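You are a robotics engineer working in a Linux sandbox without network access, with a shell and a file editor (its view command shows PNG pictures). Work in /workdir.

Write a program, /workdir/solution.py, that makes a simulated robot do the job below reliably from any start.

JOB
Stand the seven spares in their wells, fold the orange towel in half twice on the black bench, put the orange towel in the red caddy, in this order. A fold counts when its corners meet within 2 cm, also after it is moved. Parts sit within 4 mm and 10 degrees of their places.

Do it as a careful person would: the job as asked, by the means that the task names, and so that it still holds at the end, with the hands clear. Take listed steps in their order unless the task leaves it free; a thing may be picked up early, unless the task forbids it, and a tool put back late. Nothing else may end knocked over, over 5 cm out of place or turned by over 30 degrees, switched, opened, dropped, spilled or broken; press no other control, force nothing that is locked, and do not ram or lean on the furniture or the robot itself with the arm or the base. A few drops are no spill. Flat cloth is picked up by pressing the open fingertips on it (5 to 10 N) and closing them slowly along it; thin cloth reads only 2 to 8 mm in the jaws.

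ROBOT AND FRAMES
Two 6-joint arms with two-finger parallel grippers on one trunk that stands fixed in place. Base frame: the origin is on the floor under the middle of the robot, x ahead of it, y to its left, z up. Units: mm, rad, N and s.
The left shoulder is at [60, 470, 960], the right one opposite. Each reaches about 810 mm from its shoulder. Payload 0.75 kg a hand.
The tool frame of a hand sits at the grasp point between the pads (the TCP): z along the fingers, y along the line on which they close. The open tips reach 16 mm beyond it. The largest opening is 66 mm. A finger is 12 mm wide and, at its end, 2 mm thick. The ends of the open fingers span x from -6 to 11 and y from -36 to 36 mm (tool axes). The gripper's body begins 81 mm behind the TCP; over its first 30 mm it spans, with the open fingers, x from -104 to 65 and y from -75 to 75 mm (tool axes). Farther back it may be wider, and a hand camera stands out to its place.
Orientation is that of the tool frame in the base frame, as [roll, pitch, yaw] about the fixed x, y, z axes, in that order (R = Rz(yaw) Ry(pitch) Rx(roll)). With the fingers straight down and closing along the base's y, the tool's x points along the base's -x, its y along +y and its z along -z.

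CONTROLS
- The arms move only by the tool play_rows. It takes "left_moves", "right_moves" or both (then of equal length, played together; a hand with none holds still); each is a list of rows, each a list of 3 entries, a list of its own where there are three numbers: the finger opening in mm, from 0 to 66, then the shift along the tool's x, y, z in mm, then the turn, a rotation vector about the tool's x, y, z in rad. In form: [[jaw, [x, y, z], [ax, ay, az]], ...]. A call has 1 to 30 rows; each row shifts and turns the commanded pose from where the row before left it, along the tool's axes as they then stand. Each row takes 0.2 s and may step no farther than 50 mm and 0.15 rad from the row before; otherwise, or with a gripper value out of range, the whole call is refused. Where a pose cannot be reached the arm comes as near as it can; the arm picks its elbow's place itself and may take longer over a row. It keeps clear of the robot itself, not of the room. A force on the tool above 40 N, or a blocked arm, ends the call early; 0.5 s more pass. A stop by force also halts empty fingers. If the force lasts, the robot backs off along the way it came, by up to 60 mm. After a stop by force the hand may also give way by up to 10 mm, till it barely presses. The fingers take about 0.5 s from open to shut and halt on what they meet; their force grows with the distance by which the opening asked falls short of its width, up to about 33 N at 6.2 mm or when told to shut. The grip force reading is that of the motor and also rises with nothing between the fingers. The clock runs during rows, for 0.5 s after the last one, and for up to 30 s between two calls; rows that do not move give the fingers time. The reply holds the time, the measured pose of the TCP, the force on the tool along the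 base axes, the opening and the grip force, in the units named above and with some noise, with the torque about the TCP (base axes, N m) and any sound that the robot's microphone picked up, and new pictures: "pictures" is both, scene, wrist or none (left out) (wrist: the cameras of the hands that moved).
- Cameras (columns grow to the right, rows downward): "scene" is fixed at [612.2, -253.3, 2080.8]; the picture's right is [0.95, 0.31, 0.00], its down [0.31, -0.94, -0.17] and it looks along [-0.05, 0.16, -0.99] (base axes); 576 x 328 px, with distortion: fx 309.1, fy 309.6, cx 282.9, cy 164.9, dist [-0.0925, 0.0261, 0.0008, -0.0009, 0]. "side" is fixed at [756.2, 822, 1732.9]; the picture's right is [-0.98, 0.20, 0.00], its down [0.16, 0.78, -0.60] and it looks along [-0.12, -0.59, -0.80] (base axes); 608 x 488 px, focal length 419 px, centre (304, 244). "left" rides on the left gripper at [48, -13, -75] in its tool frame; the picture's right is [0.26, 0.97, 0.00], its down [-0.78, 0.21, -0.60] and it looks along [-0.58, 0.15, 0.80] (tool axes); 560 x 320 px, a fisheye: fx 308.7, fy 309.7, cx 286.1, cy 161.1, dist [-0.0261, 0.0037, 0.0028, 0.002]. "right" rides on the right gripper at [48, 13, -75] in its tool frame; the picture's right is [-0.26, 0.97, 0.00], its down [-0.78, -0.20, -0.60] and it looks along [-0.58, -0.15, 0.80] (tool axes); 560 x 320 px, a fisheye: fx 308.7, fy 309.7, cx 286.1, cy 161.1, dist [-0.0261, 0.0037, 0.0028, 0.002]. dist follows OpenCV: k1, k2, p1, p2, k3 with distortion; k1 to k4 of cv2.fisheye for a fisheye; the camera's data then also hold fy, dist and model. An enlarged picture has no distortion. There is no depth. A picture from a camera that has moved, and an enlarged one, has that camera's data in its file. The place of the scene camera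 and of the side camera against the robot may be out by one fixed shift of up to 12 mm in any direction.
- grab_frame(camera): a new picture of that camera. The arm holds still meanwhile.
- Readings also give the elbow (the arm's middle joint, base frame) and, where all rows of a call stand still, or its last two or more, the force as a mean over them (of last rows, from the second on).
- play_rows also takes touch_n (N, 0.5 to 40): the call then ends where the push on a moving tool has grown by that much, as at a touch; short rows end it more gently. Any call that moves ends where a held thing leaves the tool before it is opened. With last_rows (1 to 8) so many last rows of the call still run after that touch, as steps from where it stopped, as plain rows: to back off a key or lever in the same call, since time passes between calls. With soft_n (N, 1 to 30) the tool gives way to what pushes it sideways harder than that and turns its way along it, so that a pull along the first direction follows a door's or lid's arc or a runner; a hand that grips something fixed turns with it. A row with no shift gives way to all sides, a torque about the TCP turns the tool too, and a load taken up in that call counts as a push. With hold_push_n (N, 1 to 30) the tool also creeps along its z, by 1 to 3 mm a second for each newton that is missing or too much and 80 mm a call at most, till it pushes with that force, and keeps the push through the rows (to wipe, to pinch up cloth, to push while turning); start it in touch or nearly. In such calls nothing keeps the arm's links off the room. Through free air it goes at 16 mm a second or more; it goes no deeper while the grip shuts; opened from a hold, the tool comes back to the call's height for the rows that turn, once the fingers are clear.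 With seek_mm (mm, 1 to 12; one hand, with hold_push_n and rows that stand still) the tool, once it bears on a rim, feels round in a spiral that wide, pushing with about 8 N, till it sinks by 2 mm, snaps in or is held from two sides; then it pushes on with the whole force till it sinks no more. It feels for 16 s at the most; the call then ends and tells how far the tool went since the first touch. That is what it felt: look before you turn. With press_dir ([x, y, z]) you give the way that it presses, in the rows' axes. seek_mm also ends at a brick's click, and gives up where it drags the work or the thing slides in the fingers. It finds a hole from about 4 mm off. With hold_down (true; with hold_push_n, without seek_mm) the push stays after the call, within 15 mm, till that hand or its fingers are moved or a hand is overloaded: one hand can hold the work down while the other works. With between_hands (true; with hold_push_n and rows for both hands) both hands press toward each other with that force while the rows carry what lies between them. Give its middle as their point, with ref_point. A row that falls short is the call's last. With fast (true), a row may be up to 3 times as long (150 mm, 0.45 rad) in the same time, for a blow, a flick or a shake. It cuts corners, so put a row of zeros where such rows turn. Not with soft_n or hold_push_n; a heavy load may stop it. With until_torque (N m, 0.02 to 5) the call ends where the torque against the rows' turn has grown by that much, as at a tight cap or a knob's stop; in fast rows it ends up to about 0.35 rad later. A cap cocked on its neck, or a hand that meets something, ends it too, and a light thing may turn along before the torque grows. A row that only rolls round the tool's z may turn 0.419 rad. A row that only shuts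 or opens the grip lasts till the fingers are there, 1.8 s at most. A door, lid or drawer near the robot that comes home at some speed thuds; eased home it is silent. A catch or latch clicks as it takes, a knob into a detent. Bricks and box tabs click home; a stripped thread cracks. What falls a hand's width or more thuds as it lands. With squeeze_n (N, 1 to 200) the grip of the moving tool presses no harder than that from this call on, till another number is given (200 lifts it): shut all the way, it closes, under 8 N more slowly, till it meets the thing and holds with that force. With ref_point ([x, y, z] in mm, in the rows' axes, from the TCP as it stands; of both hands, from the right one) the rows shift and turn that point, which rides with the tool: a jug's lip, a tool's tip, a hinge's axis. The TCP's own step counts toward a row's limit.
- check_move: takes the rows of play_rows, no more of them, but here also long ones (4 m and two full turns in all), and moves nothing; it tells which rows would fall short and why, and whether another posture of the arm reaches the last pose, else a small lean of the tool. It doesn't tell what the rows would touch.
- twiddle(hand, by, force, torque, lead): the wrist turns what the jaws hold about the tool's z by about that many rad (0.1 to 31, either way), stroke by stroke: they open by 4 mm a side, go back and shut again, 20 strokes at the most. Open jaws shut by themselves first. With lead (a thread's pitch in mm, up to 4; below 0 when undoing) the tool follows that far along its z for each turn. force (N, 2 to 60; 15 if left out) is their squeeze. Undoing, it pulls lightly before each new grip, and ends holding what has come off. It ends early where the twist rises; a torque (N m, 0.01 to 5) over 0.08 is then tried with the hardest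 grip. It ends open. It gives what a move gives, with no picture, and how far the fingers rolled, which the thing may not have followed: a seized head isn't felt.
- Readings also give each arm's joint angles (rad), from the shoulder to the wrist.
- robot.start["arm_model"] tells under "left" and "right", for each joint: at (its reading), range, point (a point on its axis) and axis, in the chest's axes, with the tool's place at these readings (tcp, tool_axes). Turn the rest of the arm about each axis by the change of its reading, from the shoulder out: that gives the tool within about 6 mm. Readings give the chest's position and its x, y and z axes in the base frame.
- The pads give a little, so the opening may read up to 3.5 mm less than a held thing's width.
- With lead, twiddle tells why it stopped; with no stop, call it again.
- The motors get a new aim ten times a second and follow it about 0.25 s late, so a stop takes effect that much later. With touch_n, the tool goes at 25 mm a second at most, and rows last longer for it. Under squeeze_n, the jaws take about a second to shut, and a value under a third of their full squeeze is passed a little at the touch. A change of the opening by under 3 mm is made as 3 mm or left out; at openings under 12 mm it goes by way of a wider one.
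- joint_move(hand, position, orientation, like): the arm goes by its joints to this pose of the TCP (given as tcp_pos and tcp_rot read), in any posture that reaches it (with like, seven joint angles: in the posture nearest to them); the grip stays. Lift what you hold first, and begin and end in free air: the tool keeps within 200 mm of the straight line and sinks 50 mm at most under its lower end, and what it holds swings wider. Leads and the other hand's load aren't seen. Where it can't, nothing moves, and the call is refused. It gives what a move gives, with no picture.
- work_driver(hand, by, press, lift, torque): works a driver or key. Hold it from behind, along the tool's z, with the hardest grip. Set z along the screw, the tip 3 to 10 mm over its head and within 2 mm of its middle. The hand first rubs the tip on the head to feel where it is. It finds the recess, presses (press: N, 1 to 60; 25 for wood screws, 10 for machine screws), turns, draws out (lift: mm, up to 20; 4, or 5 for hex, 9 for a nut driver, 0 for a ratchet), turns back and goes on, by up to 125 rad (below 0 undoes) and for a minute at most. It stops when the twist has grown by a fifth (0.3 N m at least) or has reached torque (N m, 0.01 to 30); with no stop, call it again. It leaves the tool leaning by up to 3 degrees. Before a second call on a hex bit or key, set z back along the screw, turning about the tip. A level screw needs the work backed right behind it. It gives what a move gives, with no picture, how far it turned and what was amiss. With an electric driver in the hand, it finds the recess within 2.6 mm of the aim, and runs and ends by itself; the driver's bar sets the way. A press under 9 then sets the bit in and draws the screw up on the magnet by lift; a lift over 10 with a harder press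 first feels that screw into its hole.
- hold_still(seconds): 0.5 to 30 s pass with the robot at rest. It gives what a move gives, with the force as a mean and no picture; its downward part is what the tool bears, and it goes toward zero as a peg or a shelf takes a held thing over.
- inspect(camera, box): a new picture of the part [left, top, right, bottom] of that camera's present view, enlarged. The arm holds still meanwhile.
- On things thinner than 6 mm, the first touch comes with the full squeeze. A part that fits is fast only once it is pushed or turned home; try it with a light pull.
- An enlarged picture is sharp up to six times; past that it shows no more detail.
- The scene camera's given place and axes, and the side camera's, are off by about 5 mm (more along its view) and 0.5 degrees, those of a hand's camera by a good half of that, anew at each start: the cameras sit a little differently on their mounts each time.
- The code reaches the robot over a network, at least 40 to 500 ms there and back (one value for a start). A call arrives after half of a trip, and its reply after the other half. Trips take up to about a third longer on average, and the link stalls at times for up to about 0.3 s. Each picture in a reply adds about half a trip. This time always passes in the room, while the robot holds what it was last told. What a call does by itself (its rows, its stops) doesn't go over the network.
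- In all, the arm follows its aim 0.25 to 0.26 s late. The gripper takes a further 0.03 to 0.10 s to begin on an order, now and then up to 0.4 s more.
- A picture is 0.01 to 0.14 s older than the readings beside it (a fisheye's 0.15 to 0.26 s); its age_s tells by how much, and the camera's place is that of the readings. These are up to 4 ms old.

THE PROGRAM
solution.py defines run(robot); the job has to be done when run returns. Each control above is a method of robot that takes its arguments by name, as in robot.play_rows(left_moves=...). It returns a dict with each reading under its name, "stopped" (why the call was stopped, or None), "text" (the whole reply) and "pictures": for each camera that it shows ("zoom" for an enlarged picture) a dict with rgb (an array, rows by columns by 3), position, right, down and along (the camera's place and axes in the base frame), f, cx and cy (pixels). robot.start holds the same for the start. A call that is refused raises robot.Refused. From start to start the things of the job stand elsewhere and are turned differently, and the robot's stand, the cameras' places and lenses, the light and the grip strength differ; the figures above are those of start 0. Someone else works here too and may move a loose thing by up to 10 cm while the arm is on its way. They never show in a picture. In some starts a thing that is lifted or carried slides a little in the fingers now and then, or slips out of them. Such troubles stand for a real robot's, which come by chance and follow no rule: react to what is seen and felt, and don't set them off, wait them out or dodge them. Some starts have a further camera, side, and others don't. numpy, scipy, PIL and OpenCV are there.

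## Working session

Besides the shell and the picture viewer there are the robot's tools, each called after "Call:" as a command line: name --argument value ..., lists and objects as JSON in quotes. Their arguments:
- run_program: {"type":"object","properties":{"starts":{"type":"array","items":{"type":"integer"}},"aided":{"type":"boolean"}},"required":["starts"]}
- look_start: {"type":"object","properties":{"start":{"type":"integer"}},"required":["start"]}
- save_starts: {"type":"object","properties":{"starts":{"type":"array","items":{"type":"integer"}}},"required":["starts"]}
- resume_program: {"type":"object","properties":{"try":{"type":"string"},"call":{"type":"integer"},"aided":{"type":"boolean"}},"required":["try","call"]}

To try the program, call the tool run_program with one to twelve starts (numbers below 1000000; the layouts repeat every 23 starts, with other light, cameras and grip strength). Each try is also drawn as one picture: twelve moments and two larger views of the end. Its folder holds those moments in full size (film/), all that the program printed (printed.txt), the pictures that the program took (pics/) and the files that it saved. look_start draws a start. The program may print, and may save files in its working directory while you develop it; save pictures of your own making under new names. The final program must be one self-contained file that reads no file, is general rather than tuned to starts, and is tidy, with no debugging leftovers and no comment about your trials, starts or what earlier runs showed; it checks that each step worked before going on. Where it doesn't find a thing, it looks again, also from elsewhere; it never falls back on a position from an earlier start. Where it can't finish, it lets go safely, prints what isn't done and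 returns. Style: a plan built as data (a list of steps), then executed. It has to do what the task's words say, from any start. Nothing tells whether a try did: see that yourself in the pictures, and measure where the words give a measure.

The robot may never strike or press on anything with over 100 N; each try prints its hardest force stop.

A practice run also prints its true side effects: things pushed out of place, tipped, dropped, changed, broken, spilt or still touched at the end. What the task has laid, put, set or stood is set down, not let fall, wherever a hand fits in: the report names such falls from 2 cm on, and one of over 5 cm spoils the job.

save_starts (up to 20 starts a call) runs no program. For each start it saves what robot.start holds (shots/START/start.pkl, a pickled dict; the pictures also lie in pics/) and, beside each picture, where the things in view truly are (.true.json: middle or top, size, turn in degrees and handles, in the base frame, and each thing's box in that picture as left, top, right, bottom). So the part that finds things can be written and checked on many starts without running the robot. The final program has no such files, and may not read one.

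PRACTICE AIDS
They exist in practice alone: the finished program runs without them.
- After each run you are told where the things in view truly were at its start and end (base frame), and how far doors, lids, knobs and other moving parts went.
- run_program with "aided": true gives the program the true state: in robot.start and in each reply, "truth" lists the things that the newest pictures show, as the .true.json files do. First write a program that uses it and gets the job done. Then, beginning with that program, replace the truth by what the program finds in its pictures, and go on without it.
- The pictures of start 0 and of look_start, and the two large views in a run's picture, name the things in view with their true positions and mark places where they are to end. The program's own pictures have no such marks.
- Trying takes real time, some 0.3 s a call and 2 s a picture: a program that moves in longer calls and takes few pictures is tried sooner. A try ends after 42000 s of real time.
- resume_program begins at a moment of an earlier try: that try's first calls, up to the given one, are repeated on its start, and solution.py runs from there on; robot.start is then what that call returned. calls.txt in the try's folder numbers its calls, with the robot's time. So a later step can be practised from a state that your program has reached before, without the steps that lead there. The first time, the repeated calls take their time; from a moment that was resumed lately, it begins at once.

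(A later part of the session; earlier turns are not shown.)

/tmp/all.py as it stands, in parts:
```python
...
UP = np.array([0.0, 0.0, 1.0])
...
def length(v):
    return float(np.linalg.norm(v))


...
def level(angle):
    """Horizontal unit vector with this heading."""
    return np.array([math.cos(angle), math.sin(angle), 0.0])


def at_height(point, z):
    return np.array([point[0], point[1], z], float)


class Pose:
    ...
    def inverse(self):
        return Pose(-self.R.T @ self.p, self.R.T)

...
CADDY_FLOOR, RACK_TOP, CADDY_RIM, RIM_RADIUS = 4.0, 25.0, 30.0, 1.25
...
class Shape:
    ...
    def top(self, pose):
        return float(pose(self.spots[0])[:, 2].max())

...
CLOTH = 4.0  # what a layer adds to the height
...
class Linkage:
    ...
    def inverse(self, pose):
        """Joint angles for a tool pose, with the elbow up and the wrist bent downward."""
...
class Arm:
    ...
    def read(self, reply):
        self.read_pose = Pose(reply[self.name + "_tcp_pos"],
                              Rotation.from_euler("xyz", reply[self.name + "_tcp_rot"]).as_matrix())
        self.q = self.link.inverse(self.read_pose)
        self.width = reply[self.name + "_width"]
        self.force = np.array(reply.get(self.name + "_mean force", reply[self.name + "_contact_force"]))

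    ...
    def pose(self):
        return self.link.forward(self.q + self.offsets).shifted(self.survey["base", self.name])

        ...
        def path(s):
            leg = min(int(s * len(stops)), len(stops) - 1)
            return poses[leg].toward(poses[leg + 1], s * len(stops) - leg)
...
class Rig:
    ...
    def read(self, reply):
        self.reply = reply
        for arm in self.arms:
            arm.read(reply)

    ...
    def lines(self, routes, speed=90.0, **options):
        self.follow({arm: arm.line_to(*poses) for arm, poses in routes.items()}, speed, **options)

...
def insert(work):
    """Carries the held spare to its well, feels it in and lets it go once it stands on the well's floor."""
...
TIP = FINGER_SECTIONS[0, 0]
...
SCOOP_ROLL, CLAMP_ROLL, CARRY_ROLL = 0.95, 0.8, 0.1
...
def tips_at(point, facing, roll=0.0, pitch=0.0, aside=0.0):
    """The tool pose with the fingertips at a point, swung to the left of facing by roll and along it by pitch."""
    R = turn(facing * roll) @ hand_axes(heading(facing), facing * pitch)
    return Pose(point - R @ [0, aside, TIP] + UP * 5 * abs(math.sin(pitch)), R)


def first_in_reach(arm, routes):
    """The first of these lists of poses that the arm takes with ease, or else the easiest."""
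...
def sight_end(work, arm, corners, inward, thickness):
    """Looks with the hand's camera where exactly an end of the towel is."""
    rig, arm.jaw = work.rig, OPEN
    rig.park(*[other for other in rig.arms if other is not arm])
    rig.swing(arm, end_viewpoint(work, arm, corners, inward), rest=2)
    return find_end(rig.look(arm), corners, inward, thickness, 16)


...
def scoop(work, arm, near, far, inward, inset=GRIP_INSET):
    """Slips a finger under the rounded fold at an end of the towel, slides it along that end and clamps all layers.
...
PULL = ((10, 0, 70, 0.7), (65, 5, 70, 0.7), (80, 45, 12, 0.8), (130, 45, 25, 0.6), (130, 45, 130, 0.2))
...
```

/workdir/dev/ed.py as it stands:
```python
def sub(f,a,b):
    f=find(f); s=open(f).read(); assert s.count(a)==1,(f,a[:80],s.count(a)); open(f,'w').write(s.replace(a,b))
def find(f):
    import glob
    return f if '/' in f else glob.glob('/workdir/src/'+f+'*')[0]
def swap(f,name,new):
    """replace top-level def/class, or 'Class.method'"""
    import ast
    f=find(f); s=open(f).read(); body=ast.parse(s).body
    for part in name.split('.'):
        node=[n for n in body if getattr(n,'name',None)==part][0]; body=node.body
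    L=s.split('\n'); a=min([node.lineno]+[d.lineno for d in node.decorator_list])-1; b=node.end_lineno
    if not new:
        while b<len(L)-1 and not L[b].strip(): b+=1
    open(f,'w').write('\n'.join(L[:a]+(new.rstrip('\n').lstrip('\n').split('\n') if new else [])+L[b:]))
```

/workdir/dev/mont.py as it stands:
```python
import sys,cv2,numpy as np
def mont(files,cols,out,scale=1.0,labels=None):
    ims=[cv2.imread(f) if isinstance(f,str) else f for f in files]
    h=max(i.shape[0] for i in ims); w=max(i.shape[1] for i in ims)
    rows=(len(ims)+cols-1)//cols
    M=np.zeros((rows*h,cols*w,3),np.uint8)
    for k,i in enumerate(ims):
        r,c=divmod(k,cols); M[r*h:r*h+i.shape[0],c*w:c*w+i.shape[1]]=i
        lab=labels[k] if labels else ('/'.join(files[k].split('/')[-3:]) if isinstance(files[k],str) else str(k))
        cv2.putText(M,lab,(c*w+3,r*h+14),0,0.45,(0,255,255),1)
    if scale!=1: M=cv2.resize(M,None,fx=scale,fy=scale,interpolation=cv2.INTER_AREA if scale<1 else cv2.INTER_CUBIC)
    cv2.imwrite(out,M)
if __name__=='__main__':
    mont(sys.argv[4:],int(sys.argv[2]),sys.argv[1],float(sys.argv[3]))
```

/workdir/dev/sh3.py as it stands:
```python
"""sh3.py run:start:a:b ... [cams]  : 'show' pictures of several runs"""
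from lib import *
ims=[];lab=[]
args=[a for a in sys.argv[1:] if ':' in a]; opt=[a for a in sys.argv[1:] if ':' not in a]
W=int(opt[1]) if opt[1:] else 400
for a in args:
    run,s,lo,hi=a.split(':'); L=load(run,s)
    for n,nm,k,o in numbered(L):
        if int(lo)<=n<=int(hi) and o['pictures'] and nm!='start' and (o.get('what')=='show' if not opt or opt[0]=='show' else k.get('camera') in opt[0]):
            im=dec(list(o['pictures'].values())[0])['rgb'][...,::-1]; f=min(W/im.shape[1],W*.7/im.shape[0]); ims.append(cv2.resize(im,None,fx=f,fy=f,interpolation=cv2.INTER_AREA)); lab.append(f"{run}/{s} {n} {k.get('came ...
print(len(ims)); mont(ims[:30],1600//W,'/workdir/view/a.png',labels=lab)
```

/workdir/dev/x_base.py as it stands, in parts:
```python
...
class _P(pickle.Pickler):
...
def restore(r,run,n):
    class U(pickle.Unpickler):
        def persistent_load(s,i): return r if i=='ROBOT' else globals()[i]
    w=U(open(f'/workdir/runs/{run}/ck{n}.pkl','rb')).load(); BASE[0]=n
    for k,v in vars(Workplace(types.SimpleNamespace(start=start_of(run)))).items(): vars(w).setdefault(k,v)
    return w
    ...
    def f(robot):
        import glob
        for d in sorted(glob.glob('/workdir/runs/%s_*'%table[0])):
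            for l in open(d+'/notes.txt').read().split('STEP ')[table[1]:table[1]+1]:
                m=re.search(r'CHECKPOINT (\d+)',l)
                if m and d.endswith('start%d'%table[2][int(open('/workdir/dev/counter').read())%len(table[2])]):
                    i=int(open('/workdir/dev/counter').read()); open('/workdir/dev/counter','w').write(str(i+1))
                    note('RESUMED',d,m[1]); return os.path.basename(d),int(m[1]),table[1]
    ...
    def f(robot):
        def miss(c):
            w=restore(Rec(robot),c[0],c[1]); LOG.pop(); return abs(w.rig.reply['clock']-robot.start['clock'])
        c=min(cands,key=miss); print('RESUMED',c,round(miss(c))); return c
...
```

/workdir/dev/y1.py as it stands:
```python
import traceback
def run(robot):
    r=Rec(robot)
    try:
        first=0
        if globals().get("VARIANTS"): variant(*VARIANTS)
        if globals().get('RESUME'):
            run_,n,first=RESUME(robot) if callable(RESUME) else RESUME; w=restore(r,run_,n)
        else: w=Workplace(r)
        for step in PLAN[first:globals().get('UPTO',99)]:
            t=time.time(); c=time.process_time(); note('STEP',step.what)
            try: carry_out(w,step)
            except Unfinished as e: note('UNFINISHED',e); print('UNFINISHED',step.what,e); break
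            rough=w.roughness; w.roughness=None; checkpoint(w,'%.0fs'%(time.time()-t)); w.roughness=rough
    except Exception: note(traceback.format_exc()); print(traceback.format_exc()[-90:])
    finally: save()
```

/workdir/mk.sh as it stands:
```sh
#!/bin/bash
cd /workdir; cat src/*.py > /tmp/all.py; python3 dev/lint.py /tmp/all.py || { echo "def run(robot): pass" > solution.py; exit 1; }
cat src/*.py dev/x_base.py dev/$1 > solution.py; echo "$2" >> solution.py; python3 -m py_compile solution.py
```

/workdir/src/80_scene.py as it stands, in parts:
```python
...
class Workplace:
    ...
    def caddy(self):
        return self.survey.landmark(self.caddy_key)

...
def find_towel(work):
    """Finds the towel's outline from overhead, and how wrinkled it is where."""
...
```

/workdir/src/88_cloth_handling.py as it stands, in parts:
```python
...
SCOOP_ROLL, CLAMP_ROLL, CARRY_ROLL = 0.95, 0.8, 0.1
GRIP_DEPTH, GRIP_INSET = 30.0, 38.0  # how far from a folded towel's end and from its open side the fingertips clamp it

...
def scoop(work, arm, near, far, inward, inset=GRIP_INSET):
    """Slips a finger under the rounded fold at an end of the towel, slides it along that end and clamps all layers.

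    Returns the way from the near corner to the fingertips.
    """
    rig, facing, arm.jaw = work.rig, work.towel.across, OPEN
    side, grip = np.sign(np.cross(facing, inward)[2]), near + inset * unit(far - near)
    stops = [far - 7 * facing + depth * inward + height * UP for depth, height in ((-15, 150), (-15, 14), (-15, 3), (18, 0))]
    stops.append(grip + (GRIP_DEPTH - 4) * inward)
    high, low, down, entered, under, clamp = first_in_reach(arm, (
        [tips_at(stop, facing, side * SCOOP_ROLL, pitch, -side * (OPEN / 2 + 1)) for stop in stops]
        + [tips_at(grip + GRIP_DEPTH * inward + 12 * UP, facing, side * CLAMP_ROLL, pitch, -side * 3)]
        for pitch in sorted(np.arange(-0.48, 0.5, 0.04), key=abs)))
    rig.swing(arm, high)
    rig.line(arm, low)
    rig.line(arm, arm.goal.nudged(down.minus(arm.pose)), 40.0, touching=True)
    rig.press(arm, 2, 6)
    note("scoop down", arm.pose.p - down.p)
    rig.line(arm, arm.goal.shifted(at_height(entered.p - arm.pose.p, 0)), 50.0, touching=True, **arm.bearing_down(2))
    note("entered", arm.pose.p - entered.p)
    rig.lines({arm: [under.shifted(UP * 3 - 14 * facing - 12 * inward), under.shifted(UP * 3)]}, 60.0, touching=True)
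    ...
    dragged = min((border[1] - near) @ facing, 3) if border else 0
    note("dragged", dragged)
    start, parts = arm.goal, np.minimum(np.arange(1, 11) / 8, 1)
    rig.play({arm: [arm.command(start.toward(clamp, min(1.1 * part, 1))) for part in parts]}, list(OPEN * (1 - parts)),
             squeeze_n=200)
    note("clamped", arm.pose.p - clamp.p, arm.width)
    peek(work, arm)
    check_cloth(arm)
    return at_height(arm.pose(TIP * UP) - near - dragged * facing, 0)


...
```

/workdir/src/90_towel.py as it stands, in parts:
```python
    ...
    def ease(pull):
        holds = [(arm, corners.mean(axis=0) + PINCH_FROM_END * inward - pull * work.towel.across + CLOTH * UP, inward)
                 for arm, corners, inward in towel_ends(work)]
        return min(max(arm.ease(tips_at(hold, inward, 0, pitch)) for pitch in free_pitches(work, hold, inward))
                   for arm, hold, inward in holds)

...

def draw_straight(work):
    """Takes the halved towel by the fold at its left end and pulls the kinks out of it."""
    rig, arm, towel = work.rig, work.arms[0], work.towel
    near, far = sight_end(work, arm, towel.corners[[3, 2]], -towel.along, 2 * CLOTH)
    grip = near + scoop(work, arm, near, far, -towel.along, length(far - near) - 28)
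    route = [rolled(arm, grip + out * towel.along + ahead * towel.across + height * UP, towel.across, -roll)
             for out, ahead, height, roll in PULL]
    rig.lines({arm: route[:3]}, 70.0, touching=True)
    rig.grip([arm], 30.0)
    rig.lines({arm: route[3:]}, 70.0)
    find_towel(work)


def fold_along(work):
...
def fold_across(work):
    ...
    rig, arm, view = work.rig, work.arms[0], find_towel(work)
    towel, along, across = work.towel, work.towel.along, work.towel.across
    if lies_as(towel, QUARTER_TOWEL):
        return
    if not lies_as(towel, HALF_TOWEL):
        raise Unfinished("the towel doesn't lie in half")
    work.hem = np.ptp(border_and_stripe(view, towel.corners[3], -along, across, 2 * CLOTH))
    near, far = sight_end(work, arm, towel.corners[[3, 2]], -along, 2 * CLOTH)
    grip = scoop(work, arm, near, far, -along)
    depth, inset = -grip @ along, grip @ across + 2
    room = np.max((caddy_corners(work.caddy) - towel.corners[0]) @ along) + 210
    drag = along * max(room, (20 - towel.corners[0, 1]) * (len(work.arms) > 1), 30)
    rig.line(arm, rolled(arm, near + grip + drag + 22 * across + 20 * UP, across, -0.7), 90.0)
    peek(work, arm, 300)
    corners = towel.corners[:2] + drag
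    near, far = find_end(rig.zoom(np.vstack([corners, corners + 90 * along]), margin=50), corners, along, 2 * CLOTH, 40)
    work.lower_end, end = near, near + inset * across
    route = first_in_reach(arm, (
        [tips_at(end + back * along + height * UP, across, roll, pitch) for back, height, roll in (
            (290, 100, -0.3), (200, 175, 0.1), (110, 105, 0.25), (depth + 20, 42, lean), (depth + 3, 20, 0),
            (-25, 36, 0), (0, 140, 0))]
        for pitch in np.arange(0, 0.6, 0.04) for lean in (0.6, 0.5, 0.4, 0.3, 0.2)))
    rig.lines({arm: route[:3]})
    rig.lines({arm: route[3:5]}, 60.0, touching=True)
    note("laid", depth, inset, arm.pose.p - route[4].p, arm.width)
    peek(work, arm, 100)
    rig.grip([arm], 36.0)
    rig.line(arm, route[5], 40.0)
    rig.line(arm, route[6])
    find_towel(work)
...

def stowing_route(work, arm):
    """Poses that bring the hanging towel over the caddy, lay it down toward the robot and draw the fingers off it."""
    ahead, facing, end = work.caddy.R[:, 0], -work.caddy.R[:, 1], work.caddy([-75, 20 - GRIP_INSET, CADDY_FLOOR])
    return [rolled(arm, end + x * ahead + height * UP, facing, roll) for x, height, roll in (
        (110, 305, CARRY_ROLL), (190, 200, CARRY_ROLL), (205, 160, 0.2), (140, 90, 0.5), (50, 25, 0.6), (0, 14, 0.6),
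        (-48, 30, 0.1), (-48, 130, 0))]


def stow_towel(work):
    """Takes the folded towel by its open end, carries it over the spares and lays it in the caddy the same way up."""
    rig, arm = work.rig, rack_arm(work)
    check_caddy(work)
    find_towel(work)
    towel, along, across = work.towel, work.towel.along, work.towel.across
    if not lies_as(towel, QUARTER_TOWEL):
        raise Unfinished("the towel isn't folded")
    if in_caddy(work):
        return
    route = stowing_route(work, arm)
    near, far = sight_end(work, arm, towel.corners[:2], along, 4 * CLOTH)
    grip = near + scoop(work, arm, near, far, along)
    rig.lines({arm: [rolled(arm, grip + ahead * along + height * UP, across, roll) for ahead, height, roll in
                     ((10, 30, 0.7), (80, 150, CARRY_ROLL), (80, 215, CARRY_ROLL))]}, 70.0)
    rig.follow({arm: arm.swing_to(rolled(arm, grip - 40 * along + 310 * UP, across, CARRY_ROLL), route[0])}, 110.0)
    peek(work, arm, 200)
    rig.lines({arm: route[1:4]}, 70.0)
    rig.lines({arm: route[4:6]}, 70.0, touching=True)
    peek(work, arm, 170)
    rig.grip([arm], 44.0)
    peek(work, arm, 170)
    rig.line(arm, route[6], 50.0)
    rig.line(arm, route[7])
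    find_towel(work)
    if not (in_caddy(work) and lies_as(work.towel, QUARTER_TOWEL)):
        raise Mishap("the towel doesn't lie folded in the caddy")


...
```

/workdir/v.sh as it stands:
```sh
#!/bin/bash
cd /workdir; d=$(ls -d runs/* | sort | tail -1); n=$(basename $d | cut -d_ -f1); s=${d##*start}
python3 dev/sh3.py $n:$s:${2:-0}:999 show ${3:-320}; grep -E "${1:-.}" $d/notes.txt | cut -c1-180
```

```bash
cd /workdir && cmp solution.py dev/final_v3.py && echo "solution = final_v3"; sed -n 1,10p src/90_towel.py | cut -c1-170; grep -n "def halve_ends" -A16 src/90_towel.py; grep -n "halve_ends(" src/*.py; grep -n "rolled(" src/*.py | cut -c1-170
```

```text
solution = final_v3
# ---------------------------------------------------------------- folding and stowing the towel

OPEN_TOWEL, HALF_TOWEL, QUARTER_TOWEL = (400.0, 260.0), (395.0, 124.0), (200.0, 129.0)
# How a pinch is lifted and laid down: its way from the robot and toward the other end, its height, and its part of the hand's roll.
LAY_BOTH_ENDS = ((-25, -3, 170, 0), (-175, 0, 155, 0), (-90, 0, 70, 0.5), (-22, 0, 14, 1), (0, 0, 8, 1))
LAY_FIRST_END = ((0, 40, 150, 0), (-65, 20, 150, 0), (5, 10, 80, 0.5), (70, 5, 14, 1), (90, 7, 8, 1))
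LAY_SECOND_END = ((0, 40, 150, 0), (-80, 35, 155, 0), (-10, 0, 80, 0.5), (55, -25, 14, 1), (90, -30, 8, 1))
PULL = ((10, 0, 70, 0.7), (65, 5, 70, 0.7), (80, 45, 12, 0.8), (130, 45, 25, 0.6), (130, 45, 130, 0.2))


72:def halve_ends(work, ends, lay):
73-    """Lifts ends of the towel by their middles, so that the halves hang together, and lays them down away from the robot."""
74-    rig, across, routes = work.rig, work.top.across, {}
75-    holds = [sight_end(work, *end, CLOTH).mean(axis=0) + PINCH_FROM_END * end[2] for end in ends]
76-    lift, *stops = *lay, np.add(lay[-1], (25, 0, 17, 0)), np.add(lay[-1], (0, 0, 142, -1))
77-    for (arm, _, inward), hold in zip(ends, holds):
78-        sign = np.sign(inward @ work.top.along)
79-        facing = sign * work.top.along
80-        place = folding_place(work) - facing * (length(holds[0] - holds[1]) / 2 + 5) if holds[1:] else hold
81-        routes[arm] = first_in_reach(arm, (
82-            [tips_at(hold + rise, inward, 0, pitch) for rise in (CLOTH * UP, np.dot(lift[:3], [across, inward, UP]))]
83-            + [tips_at(place + ahead * across + back * facing + height * UP, facing, sign * min(roll * part, roll), pitch)
84-               for ahead, back, height, part in stops]
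85-            for pitch in free_pitches(work, hold + CLOTH * UP, inward) for roll in np.arange(0.6, -0.41, -0.1)))
86-    pinch(work, {arm: route[0].shifted(work.pinch_trim[arm.name] * across) for arm, route in routes.items()})
87-    check_halves(work, ends)
88-    rig.lines({arm: route[1:2] for arm, route in routes.items()})
src/90_towel.py:72:def halve_ends(work, ends, lay):
src/90_towel.py:123:        halve_ends(work, towel_ends(work)[:len(work.arms)], LAY_FIRST_END if alone else LAY_BOTH_ENDS)
src/90_towel.py:128:        halve_ends(work, [fanned_end(work)], LAY_SECOND_END)
src/88_cloth_handling.py:26:def rolled(arm, point, facing, roll):
src/90_towel.py:103:    route = [rolled(arm, grip + out * towel.along + ahead * towel.across + height * UP, towel.across, -roll)
src/90_towel.py:150:    rig.line(arm, rolled(arm, near + grip + drag + 22 * across + 20 * UP, across, -0.7), 90.0)
src/90_towel.py:220:    return [rolled(arm, end + x * ahead + height * UP, facing, roll) for x, height, roll in (
src/90_towel.py:238:    rig.lines({arm: [rolled(arm, grip + ahead * along + height * UP, across, roll) for ahead, height, roll in
src/90_towel.py:240:    rig.follow({arm: arm.swing_to(rolled(arm, grip - 40 * along + 310 * UP, across, CARRY_ROLL), route[0])}, 110.0)
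```

```bash
cd /workdir && grep -n "^CADDY_\|^RACK_\|^FINGER_SECTIONS" -A1 src/*.py | cut -c1-170; sed -n 1,30p dev/lib.py; ls dev/t8*.py dev/t9*.py; tail -20 $(ls -t dev/t*.py | head -1)
```

```text
src/30_caddy.py:4:CADDY_HALF = np.array([170.0, 150.0])
src/30_caddy.py:5:CADDY_FLOOR, RACK_TOP, CADDY_RIM, RIM_RADIUS = 4.0, 25.0, 30.0, 1.25
src/30_caddy.py:6:RACK_EDGE, WELL_ROW, WELL_DEPTH = 75.0, 110.5, RACK_TOP - CADDY_FLOOR
src/30_caddy.py-7-WELLS = {  # place along the row, then the half width or the half sides
--
src/40_fingers.py:3:FINGER_SECTIONS = np.array([  # z, least x, greatest x, thickness; tool axes
src/40_fingers.py-4-    [16.5, -5, 5, 2], [2, -6, 10, 6], [-13, -8, 14.5, 11], [-28, -10, 18.5, 17],
import glob,pickle,json,sys,os
sys.path.insert(0,'/workdir/dev')
for _f in sorted(glob.glob('/workdir/src/*.py')): exec(compile(open(_f).read(),_f,'exec'))
from mont import mont
np.set_printoptions(precision=2,suppress=True,linewidth=170)
def dec(p):
    p=dict(p)
    if p['rgb'].ndim<3: p['rgb']=cv2.imdecode(p['rgb'],1)[...,::-1]
    return p
def rundir(run,s=None): return glob.glob(f'/workdir/runs/{int(run):03d}_'+('*' if s is None else f'start{s}'))[0]
def load(run,s=None): return pickle.load(open(rundir(run,s)+'/log.pkl','rb'))
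def wr(n,rgb): cv2.imwrite('/workdir/view/'+n,np.ascontiguousarray(rgb[...,::-1]) if rgb.ndim==3 else rgb)
def rpose(d,h): return Pose(d[h+'_tcp_pos'],Rotation.from_euler('xyz',d[h+'_tcp_rot']).as_matrix())
def truths(L):
    T={}
    for n,k,o in L[:6]:
        for t in o.get('truth',[]): T.setdefault(t['name']+('T' if 'top' in t else ''),t)
    return T
def tcaddy(T):
    c=T['red caddyT']; return Pose(c['top'],about_z(np.radians(c['yaw']+90)))*Pose([0,36,-4])
def draw(v,P,col=(0,255,0),im=None,sc=1):
    if im is None: im=cv2.resize(v.rgb[...,::-1],None,fx=sc,fy=sc,interpolation=cv2.INTER_CUBIC)
    for p in v.pixels(P):
        q=np.round((p+.5)*sc-.5).astype(int)
        if 0<=q[0]<im.shape[1] and 0<=q[1]<im.shape[0]: im[q[1]:q[1]+1+(sc<2),q[0]:q[0]+1+(sc<2)]=col
    return im
def note(*a): print(*a)
TN={'grease pot':'grease pot','descaler bottle':'small descaler bottle','thermostat carton':'yellow thermostat carton','drain valve':'drain valve','anode rod':'anode rod','sealant stick':'sealant stick','lamp carton':'blue lamp carton'}
def tspare(T,n):
    t=T[TN[n]]; return Pose(t['centre'][:2]+[t['foot_top_z'][0]],about_z(np.radians(t['yaw']+90)))
dev/t8.py
dev/t80.py
dev/t81.py
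dev/t82.py
dev/t83.py
dev/t84.py
dev/t85.py
dev/t9.py
dev/t90.py
dev/t91.py
dev/t92.py
dev/t93.py
dev/t94.py
dev/t95.py
dev/t96.py
dev/t97.py
dev/t98.py
from lib import *
import re
def pitches(run,s):
    d=rundir(run,s); N=open(d+'/notes.txt').read(); L=load(run,s); base=int(re.match(r'\[(\d+)',N)[1]) if 'STEP' in N.split('\n')[0] else 373
    C={n:o for n,nm,k,o in numbered(L) if nm=='play_rows'}; K={n:k for n,nm,k,o in numbered(L) if nm=='play_rows'}; out=[]
    for m in re.finditer(r'\[(\d+)\] (clamped|laid \d)',N):
        n=int(m[1])-base; h=[k[:-6] for k in K[n] if k.endswith('_moves')][0]; R=rpose(C[n],h).R
        f=unit(np.cross(R[:,1],UP)); out.append('%s %.2f'%(m[2][:4],math.asin(R[:,2]@f)))
    print(run,s,out)
for r in(108,109,111): pitches(r,274)
for s in starts(93): pitches(93,s)
```

```bash
cd /workdir && cat > dev/t99.py <<'EOF'
from lib import *
exec(open('/workdir/dev/x_base.py').read())
for run,n in (('111_start274',389),('098_start44',370),('098_start1079',350),('098_start296',365)):
    w=restore(None,run,n); arm=w.arms[0]; C=w.caddy
    print(run,arm.name,C.inverse()(arm.link.shoulder),arm.link.span,arm.link.hand,'towel',C.inverse()(w.towel.corners)[:,:2].round().tolist(),'top',C.inverse()(w.top.corners)[:,:2].round().tolist())
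    ahead,facing=C.R[:,0],-C.R[:,1]
    for ex,ey in((-75,-18),(-105,10)):
      for pitch in(0,0.2,0.4):
        end=C([ex,ey,4]); out=[]
        for x,h,roll in((110,305,.1),(190,200,.1),(205,160,.2),(140,90,.5),(50,25,.6),(0,14,.6),(-48,30,.1),(-48,130,0)):
            rs=[roll+c for c in sorted(np.arange(-1,1,.04),key=abs)]; e=[min(arm.ease(tips_at(end+x*ahead+h*UP,facing,r,pitch)),.05) for r in rs]; i=int(np.argmax(e)); out.append('%.1f(%.2f)'%(rs[i],e[i]))
        print('  ',ex,ey,pitch,*out)
EOF
cd dev && python3 t99.py
```

```text
111_start274 right [-441.22  468.98  211.64] 605.8823589630299 199.75657300682835 towel [[-53.0, 259.0], [81.0, 259.0], [79.0, 661.0], [-51.0, 662.0]] top [[-209.0, -238.0], [471.0, -233.0], [462.0, 947.0], [-218.0, 942.0]]
   -75 -18 0 1.1(-0.03) 1.1(-0.20) 1.2(-0.17) 1.1(-0.01) 0.6(0.05) 0.6(0.05) 0.1(0.05) 0.1(0.05)
   -75 -18 0.2 0.9(0.05) 1.0(0.05) 1.1(0.05) 0.6(0.05) 0.6(0.05) 0.6(0.05) 0.1(0.05) 0.0(0.05)
   -75 -18 0.4 0.7(0.05) 0.8(0.05) 0.8(0.05) 0.5(0.05) 0.6(0.05) 0.6(0.05) 0.1(0.05) 0.0(0.05)
   -105 10 0 0.9(0.05) 0.9(0.05) 1.0(0.05) 0.5(0.05) 0.6(0.05) 0.6(0.05) 0.1(0.05) 0.0(0.05)
   -105 10 0.2 0.6(0.05) 0.7(0.05) 0.7(0.05) 0.5(0.05) 0.6(0.05) 0.6(0.05) 0.1(0.05) 0.0(0.05)
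   -105 10 0.4 0.5(0.05) 0.5(0.05) 0.6(0.05) 0.5(0.05) 0.5(0.05) 0.6(0.05) 0.1(0.05) 0.0(0.05)
098_start44 right [-441.11  468.68  212.54] 605.7762797295366 199.7565794767144 towel [[-130.0, 190.0], [124.0, 207.0], [92.0, 608.0], [-144.0, 591.0]] top [[-210.0, -229.0], [470.0, -230.0], [473.0, 950.0], [-207.0, 951.0]]
   -75 -18 0 1.1(-0.03) 1.1(-0.20) 1.2(-0.16) 1.1(-0.01) 0.6(0.05) 0.6(0.05) 0.1(0.05) 0.1(0.05)
   -75 -18 0.2 0.9(0.05) 1.0(0.05) 1.1(0.05) 0.6(0.05) 0.6(0.05) 0.6(0.05) 0.1(0.05) 0.0(0.05)
   -75 -18 0.4 0.7(0.05) 0.8(0.05) 0.8(0.05) 0.5(0.05) 0.6(0.05) 0.6(0.05) 0.1(0.05) 0.0(0.05)
   -105 10 0 0.9(0.05) 0.9(0.05) 1.0(0.05) 0.5(0.05) 0.6(0.05) 0.6(0.05) 0.1(0.05) 0.0(0.05)
   -105 10 0.2 0.6(0.05) 0.7(0.05) 0.7(0.05) 0.5(0.05) 0.6(0.05) 0.6(0.05) 0.1(0.05) 0.0(0.05)
   -105 10 0.4 0.5(0.05) 0.5(0.05) 0.6(0.05) 0.5(0.05) 0.5(0.05) 0.6(0.05) 0.1(0.05) 0.0(0.05)
098_start1079 left [-359.83  606.73  212.26] 605.8769066062137 199.75849865669215 towel [[-130.0, 189.0], [125.0, 206.0], [93.0, 610.0], [-145.0, 593.0]] top [[-199.0, -222.0], [481.0, -223.0], [484.0, 957.0], [-196.0, 958.0]]
   -75 -18 0 1.1(-0.90) 1.1(-0.96) 1.2(-0.93) 1.3(-0.66) 1.1(-0.48) 1.0(-0.40) 0.9(-0.32) 1.0(-0.31)
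   -75 -18 0.2 1.1(-0.53) 1.1(-0.59) 1.2(-0.56) 1.3(-0.28) 0.6(-0.21) 0.4(-0.19) 0.7(-0.07) 0.8(0.05)
   -75 -18 0.4 1.1(-0.18) 1.1(-0.27) 1.2(-0.25) 1.1(-0.13) 0.7(-0.03) 0.6(0.03) 0.1(0.05) 0.2(0.05)
   -105 10 0 1.1(-0.56) 1.1(-0.59) 1.2(-0.55) 1.3(-0.30) 0.7(-0.22) 0.5(-0.20) 0.3(-0.15) 0.9(-0.05)
   -105 10 0.2 1.1(-0.18) 1.1(-0.21) 1.2(-0.17) 1.0(-0.09) 0.7(-0.01) 0.6(0.04) 0.1(0.05) 0.2(0.05)
   -105 10 0.4 0.9(0.05) 1.0(0.05) 1.1(0.05) 0.6(0.05) 0.6(0.05) 0.6(0.05) 0.1(0.05) 0.0(0.05)
098_start296 left [-232.15  661.13  213.01] 605.8166151362836 199.7318883196973 towel [[-111.0, 202.0], [145.0, 218.0], [113.0, 619.0], [-125.0, 606.0]] top [[-211.0, -231.0], [469.0, -229.0], [465.0, 951.0], [-215.0, 949.0]]
   -75 -18 0 1.1(-1.15) 1.1(-1.06) 1.2(-1.02) 1.2(-0.89) 0.8(-0.84) 0.7(-0.82) 0.5(-0.81) 1.0(-0.86)
   -75 -18 0.2 1.1(-0.74) 1.1(-0.66) 1.2(-0.61) 1.2(-0.47) 0.8(-0.42) 0.7(-0.39) 0.5(-0.38) 1.0(-0.43)
   -75 -18 0.4 1.1(-0.35) 1.1(-0.28) 1.2(-0.24) 0.8(-0.16) 0.3(-0.18) 0.5(-0.15) 0.4(-0.08) 0.8(-0.02)
   -105 10 0 1.1(-0.86) 1.1(-0.73) 1.2(-0.68) 1.1(-0.58) 0.8(-0.54) 0.6(-0.54) 0.4(-0.54) 0.8(-0.62)
   -105 10 0.2 1.1(-0.45) 1.1(-0.32) 1.2(-0.27) 0.9(-0.18) 0.4(-0.18) 0.2(-0.17) 0.1(-0.14) 0.8(-0.19)
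   -105 10 0.4 1.1(-0.05) 1.1(0.05) 1.1(0.03) 0.7(0.05) 0.4(0.04) 0.4(0.05) 0.1(0.05) 0.0(0.05)
```

```bash
cd /workdir && cat > /tmp/e.py <<'EOF'
import sys; sys.path.insert(0,'/workdir/dev')
from ed import *
swap('88','rolled','''
def rolled(arm, point, facing, roll, pitch):
    """The pose with the fingertips at a point that comes as near to this roll as the arm allows."""
    changes = sorted(np.arange(-1, 1, 0.04), key=abs)
    return first_in_reach(arm, ([tips_at(point, facing, roll + change, pitch)] for change in changes))[0]
''')
sub('88','''    Returns the way from the near corner to the fingertips.
''','''    Returns the way from the near corner to the fingertips, and the pitch at which the hand holds that end level.
''')
sub('88','''        for pitch in sorted(np.arange(-0.48, 0.5, 0.04), key=abs)))''','''        for pitch in PITCHES))''')
sub('88','''    return at_height(arm.pose(TIP * UP) - near - dragged * facing, 0)''','''    return at_height(arm.pose(TIP * UP) - near - dragged * facing, 0), math.asin(clamp.R[:, 2] @ facing)''')
sub('88','''GRIP_DEPTH, GRIP_INSET =''','''PITCHES = np.array(sorted(np.arange(-12, 13) * 0.04, key=abs))
GRIP_DEPTH, GRIP_INSET =''')
swap('90','draw_straight','''
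def draw_straight(work):
    """Takes the halved towel by the fold at its left end and pulls the kinks out of it."""
    rig, arm, towel = work.rig, work.arms[0], work.towel
    near, far = sight_end(work, arm, towel.corners[[3, 2]], -towel.along, 2 * CLOTH)
    grip, pitch = scoop(work, arm, near, far, -towel.along, length(far - near) - 28)
    route = [rolled(arm, near + grip + out * towel.along + ahead * towel.across + height * UP, towel.across, -roll, pitch)
             for out, ahead, height, roll in PULL]
    rig.lines({arm: route[:3]}, 70.0, touching=True)
    rig.grip([arm], 30.0)
    rig.lines({arm: route[3:]}, 70.0)
    find_towel(work)
''')
sub('90','    grip = scoop(work, arm, near, far, -along)','    grip, pitch = scoop(work, arm, near, far, -along)')
sub('90','20 * UP, across, -0.7), 90.0)','20 * UP, across, -0.7, pitch), 90.0)')
sub('90','''height * UP, across, roll, pitch) for back''','''height * UP, across, roll, pitch + more) for back''')
sub('90','for pitch in np.arange(0, 0.6, 0.04) for lean','for more in PITCHES for lean')
swap('90','stowing_route','''
def stowing_route(work, arm, pitch):
    """Poses that bring the hanging towel over the caddy, lay it down toward the robot and draw the fingers off it."""
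    ahead, facing, nearer = work.caddy.R[:, 0], -work.caddy.R[:, 1], 30 * (len(work.arms) < 2)
    end = work.caddy([-75 - nearer, 20 + nearer - GRIP_INSET, CADDY_FLOOR])
    return [rolled(arm, end + x * ahead + height * UP, facing, roll, pitch) for x, height, roll in (
        (110, 305, CARRY_ROLL), (190, 200, CARRY_ROLL), (205, 160, 0.2), (140, 90, 0.5), (50, 25, 0.6), (0, 14, 0.6),
        (-48, 30, 0.1), (-48, 130, 0))]
''')
sub('90','''    route = stowing_route(work, arm)
''','''    route = stowing_route(work, arm, 0)
''')
sub('90','''    grip = near + scoop(work, arm, near, far, along)
    rig.lines({arm: [rolled(arm, grip + ahead * along + height * UP, across, roll) for''','''    grip = near + scoop(work, arm, near, far, along)[0]
    rig.lines({arm: [rolled(arm, grip + ahead * along + height * UP, across, roll, 0) for''')
sub('90','310 * UP, across, CARRY_ROLL)','310 * UP, across, CARRY_ROLL, 0)')
EOF
python3 /tmp/e.py && ./mk.sh y1.py "TRIES=2;SHOW=2;RESUME=('111_start274',389,12)"; cat src/40_fingers.py | sed -n 1,30p
```

```text
# ---------------------------------------------------------------- the gripper's shape

FINGER_SECTIONS = np.array([  # z, least x, greatest x, thickness; tool axes
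    [16.5, -5, 5, 2], [2, -6, 10, 6], [-13, -8, 14.5, 11], [-28, -10, 18.5, 17],
    [-43, -12, 23, 23], [-49, -13, 29, 24], [-57, -14, 31, 24], [-66, -15, 28, 24], [-81, -17, 28, 24]])


def finger_shade(view, camera, width, margin):
    """Mask of the pixels that the fingers hide; camera is the camera's pose in the tool's axes."""
    mask, to_camera = np.zeros(view.rgb.shape[:2], np.uint8), camera.inverse()
    for side in (-1, 1):
        rings = [[(x, side * (width / 2 + y), z) for x in (low, high) for y in (0, thick)]
                 for z, low, high, thick in FINGER_SECTIONS]
        for near, far in zip(rings, rings[1:]):
            pixels = np.clip(view.lens(to_camera(near + far)), -8000, 8000)
            cv2.fillConvexPoly(mask, cv2.convexHull(np.round(pixels).astype(np.int32)), 1)
    size = 2 * int(round(margin * view.focal[0] / 100)) + 1
    return cv2.dilate(mask, cv2.getStructuringElement(cv2.MORPH_ELLIPSE, (size, size)))


def hand_boxes(jaw):
    """The fingers, the gripper's body, its camera and the wrist, as least and greatest corners in the tool's axes."""
    boxes = [((-104, -75, -115), (65, 75, -81)), ((25, -35, -90), (66, 35, -62)), ((-70, -70, -270), (70, 70, -115))]
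    sections = np.column_stack([np.interp(np.arange(0, 8.1, 0.5), np.arange(9), column) for column in FINGER_SECTIONS.T])
    for near, far in zip(sections, sections[1:]):
        _, low, high, thick = (near + far) / 2
        for y in (jaw / 2, -jaw / 2 - thick):
            boxes.append(((low, y, far[0]), (high, y + thick, near[0])))
    return np.array(boxes, float)
```

Call:
resume_program --try "111_start274" --call 389 --aided true

```text
start 274: the program ran to its end; ended at 801 s after 32 calls; force stops 0; side effects: none; picture: runs/112_start274/film.png
truly, at the start (base frame, mm): grease pot middle [592.0, -853.0, 771.0], turned -93.0 degrees; small descaler bottle middle [698.0, -532.0, 789.0], turned -75.0 degrees; yellow thermostat carton middle [566.0, -739.0, 782.0], turned -38.0 degrees; drain valve middle [485.0, -598.0, 775.0], turned -102.0 degrees; anode rod middle [396.0, -545.0, 796.0], turned -165.0 degrees; sealant stick middle [651.0, -728.0, 783.0], turned -132.0 degrees; blue lamp carton middle [400.0, -626.0, 775.0], turned 73.0 degrees; orange towel middle [299.0, -833.0, 752.0], its own corners [[68.0, -889.0, 750.0], [250.0, -1063.0, 752.0], [525.0, -773.0, 750.0], [349.0, -605.0, 750.0]], 97% lying open; black bench top [370.0, -971.0, 747.0], turned -138.0 degrees; red caddy top [-14.0, -1137.0, 751.0], turned -138.0 degrees; red caddy middle [13.0, -1113.0, 762.0], turned -138.0 degrees
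truly, at the end (base frame, mm): grease pot middle [187.0, -1141.0, 775.0], turned -157.0 degrees; small descaler bottle middle [152.0, -1103.0, 793.0], turned -154.0 degrees; yellow thermostat carton middle [120.0, -1067.0, 786.0], turned -139.0 degrees; drain valve middle [88.0, -1033.0, 779.0], turned -167.0 degrees; anode rod middle [58.0, -999.0, 800.0], turned 132.0 degrees; sealant stick middle [29.0, -967.0, 787.0], turned 179.0 degrees; blue lamp carton middle [0.0, -934.0, 779.0], turned 44.0 degrees; orange towel middle [345.0, -813.0, 760.0], its own corners [[239.0, -821.0, 750.0], [245.0, -835.0, 750.0], [240.0, -812.0, 762.0], [223.0, -817.0, 752.0]], 29% lying open; black bench top [370.0, -971.0, 747.0], turned -138.0 degrees; red caddy top [-14.0, -1137.0, 751.0], turned -138.0 degrees
While trying to fold the towel in half across: the towel's ends don't meet
UNFINISHED fold the towel in half across the towel doesn't lie in half
```

```bash
cd /workdir && ./v.sh "TRUE|MISHAP|UNFIN|reach|stagger|STEP|Error|towel|laid|end " 0 400
```

```text
9
[389] STEP fold the towel in half across
[391] towel [ 165.1 -897.4  253.6 -997.9  551.3 -727.4  464.9 -630.5] 401.80 [133.9 129.9] 104.00
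[391] TRUE ((178 -905 1) (186 -915 1) (482 -648 1) (474 -640 7)) 0.52 gaps (13 11 399 397 398 398)
[394] end right [ 468.8 -639.2  558.2 -737.6] [  3.9  -8.7   6.9 -10.2]
[394] reach right 24 0.03
[408] end scene [ 227.6 -822.5  305.7 -928.3] [-11.9   7.9 -22.3   2.6]
[410] laid 31.71 37.89 [4.  2.4 2.8] 7.00
[418] towel [ 213.5 -807.8  307.5 -926.9  460.2 -814.   388.1 -698.6] 197.79 [151.3 135.9] 508.00
[418] TRUE ((239 -821 1) (245 -835 1) (240 -812 13) (223 -817 3)) 0.29 gaps (15 18 24 16 9 28)
[418] MISHAP fold the towel in half across the towel's ends don't meet
[421] towel [ 213.5 -807.8  307.5 -926.9  460.2 -814.   388.2 -698.6] 197.76 [151.3 135.9] 504.00
[421] TRUE ((239 -821 1) (245 -835 1) (240 -812 13) (223 -817 3)) 0.29 gaps (15 18 24 16 9 28)
[421] UNFINISHED the towel doesn't lie in half
```

View /workdir/view/a.png

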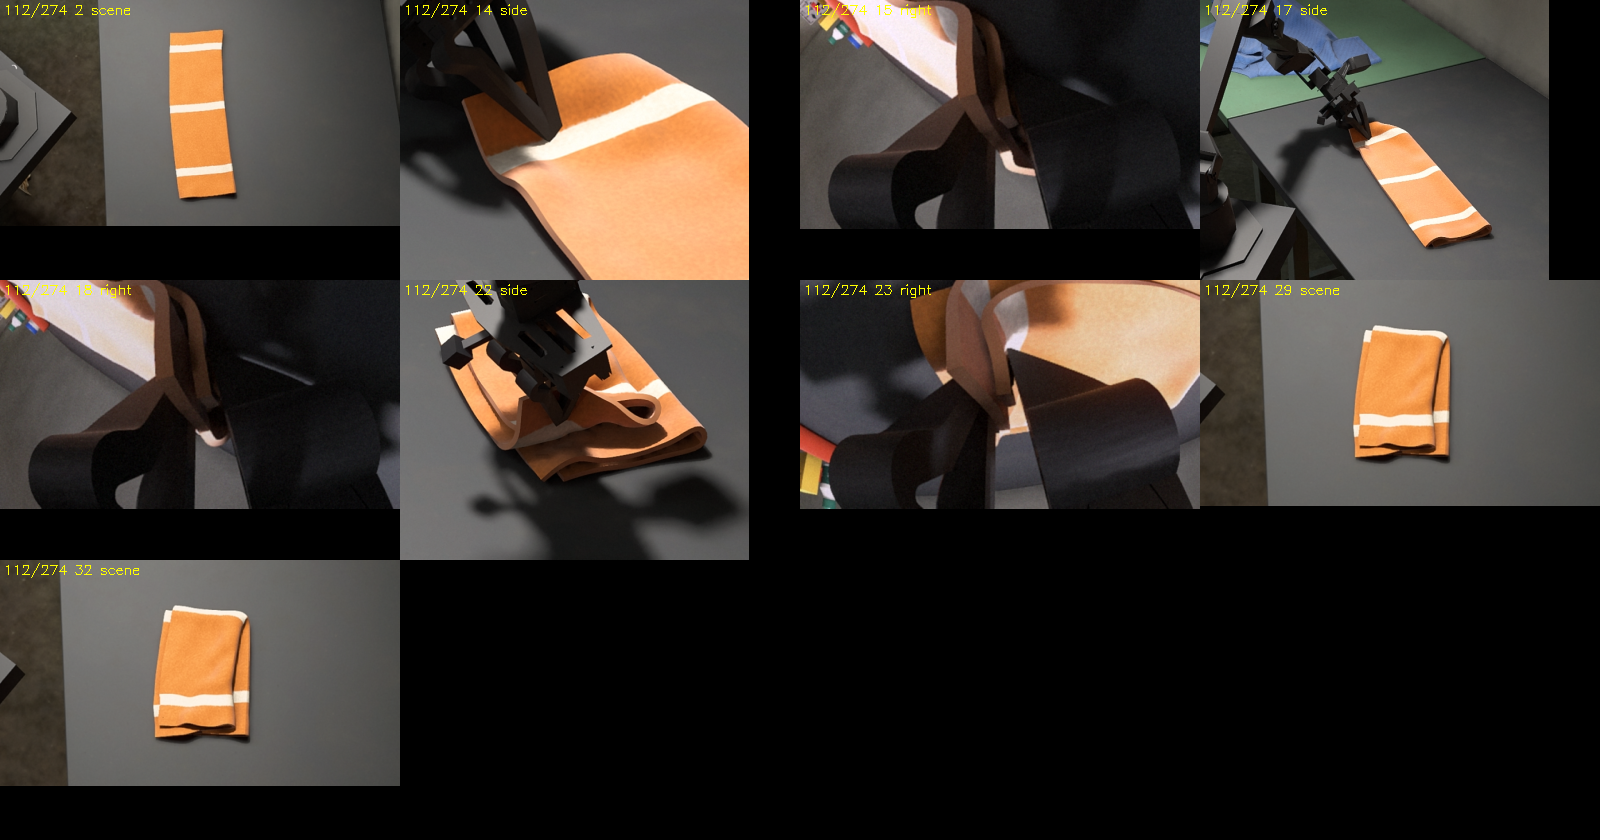

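```bash
cd /workdir && cat > dev/t100.py <<'EOF'
import glob,re,numpy as np,sys
num=lambda s:[float(x) for x in re.findall(r'-?\d+\.?\d*',s)]
rows=[]
for d in sorted(glob.glob('/workdir/runs/*')):
    n=int(d.split('/')[-1][:3])
    if n<int(sys.argv[1]): continue
    try: N=open(d+'/notes.txt').read()
    except: continue
    if 'STEP fold the towel in half across' not in N: continue
    S=N.split('STEP fold the towel in half across')[1].split('STEP')[0].split('\n')
    T=[l for l in S if '] TRUE' in l]; E=[l for l in S if re.search(r'\] end (left|right)',l)]; W=[l for l in S if '] towel' in l]
    if len(T)<2 or not E: continue
    c=np.array(num(W[0])[1:9]).reshape(4,2); al=c[2]+c[3]-c[0]-c[1]; al/=np.linalg.norm(al); ac=np.array([al[1],-al[0]])
    dlt=np.array(num(E[0])[5:9]).reshape(2,2)
    t0=np.array(num(T[0])[1:13]).reshape(4,3)[:,:2]; t=np.array(num(T[1])[1:13]).reshape(4,3)[:,:2]
    o=np.argsort(t0@al); lo,up=t[o[:2]],t[o[2:]]
    r=[dlt[0]@ac,dlt[0]@al,(up@ac).min()-(lo@ac).min(),(up@al).mean()-(lo@al).mean()]
    if abs(r[3])<40: rows.append(r); print(d.split('/')[-1],np.round(r,1))
R=np.array(rows); print(len(R),R.mean(0).round(1),R.std(0).round(1)); print(np.corrcoef(R.T).round(2))
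EOF
python3 dev/t100.py 80 | tail -48
```

```text
082_start237 [ 5.  -2.3 -5.4  1.7]
082_start238 [ 3.8 -0.9 -1.3  2.9]
082_start239 [ 5.5 -1.9 -0.9  3. ]
082_start240 [ 4.7 -2.5 -3.  -7.6]
082_start241 [ 2.5  1.5 -2.   2.6]
082_start242 [ 4.8  1.1 -1.3  2.6]
082_start243 [ 1.8 -1.6  3.8  1.2]
082_start244 [ 3.7 -0.2 -0.5 -3.3]
082_start245 [-0.6  1.   6.6 -1. ]
082_start246 [0.2 1.  1.9 8.9]
082_start247 [ 1.2 -0.9  1.   2.5]
082_start248 [ 6.1 -0.6 -4.7  1.7]
087_start251 [-0.5 -1.4  5.7  7.9]
087_start257 [ 6.  -0.3 -4.   0.5]
087_start259 [ 6.2 -1.3 -3.2 -1.4]
087_start261 [ 4.8 -0.3 -1.1  1.9]
087_start262 [ 3.7 -2.8  0.8 -2.5]
087_start263 [ 1.9  1.1 -1.8  3.1]
087_start264 [ 8.1 -1.2 -3.9 -4.4]
087_start265 [ 7.8 -1.2  2.1 -7.2]
090_start267 [24.9 -1.7 -0.5  5.5]
090_start271 [10.5  1.7 -0.1 -4.6]
090_start275 [ 6.2  1.5  8.  -0.5]
090_start277 [ 8.7  0.8  1.2 -5. ]
093_start278 [ 8.4 -2.4 -2.9  4.8]
093_start279 [14.4 -0.8  1.2  3. ]
093_start280 [ 7.6 -0.6 -3.   2.5]
093_start281 [ 5.7 -2.6  0.5  2. ]
093_start282 [ 7.5 -4.9 -0.5  0.8]
093_start283 [ 8.3 -0.4 -5.9  4.7]
093_start284 [ 5.9 -1.6 -2.8 -3.1]
093_start285 [ 4.2 -2.5  3.1 -1. ]
093_start286 [ 6.3 -3.1 -0.7  0.7]
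093_start287 [10.1 -4.4 -0.9 -4. ]
111_start274 [ 9.4 -2.8 12.8  6.7]
112_start274 [  9.1  -2.9 -13.7   1.2]
36 [ 6.2 -1.1 -0.4  0.7] [4.5 1.6 4.4 3.9]
[[ 1.   -0.23 -0.16 -0.03]
 [-0.23  1.    0.13  0.05]
 [-0.16  0.13  1.    0.13]
 [-0.03  0.05  0.13  1.  ]]
```

```bash
cd /workdir && cat > /tmp/e.py <<'EOF'
import sys; sys.path.insert(0,'/workdir/dev')
from ed import *
sub('90','PULL = ((10, 0, 70, 0.7), (65, 5, 70, 0.7), (80, 45, 12, 0.8), (130, 45, 25, 0.6), (130, 45, 130, 0.2))','PULL = ((10, -10, 70, 0.7), (62, -35, 70, 0.7), (75, 5, 12, 0.8), (125, 5, 25, 0.6), (125, 5, 130, 0.2))')
EOF
python3 /tmp/e.py && ./mk.sh y1.py "SHOW=2;peek=lambda *a:0;show=lambda *a:0"
```

```text
(no output)
```

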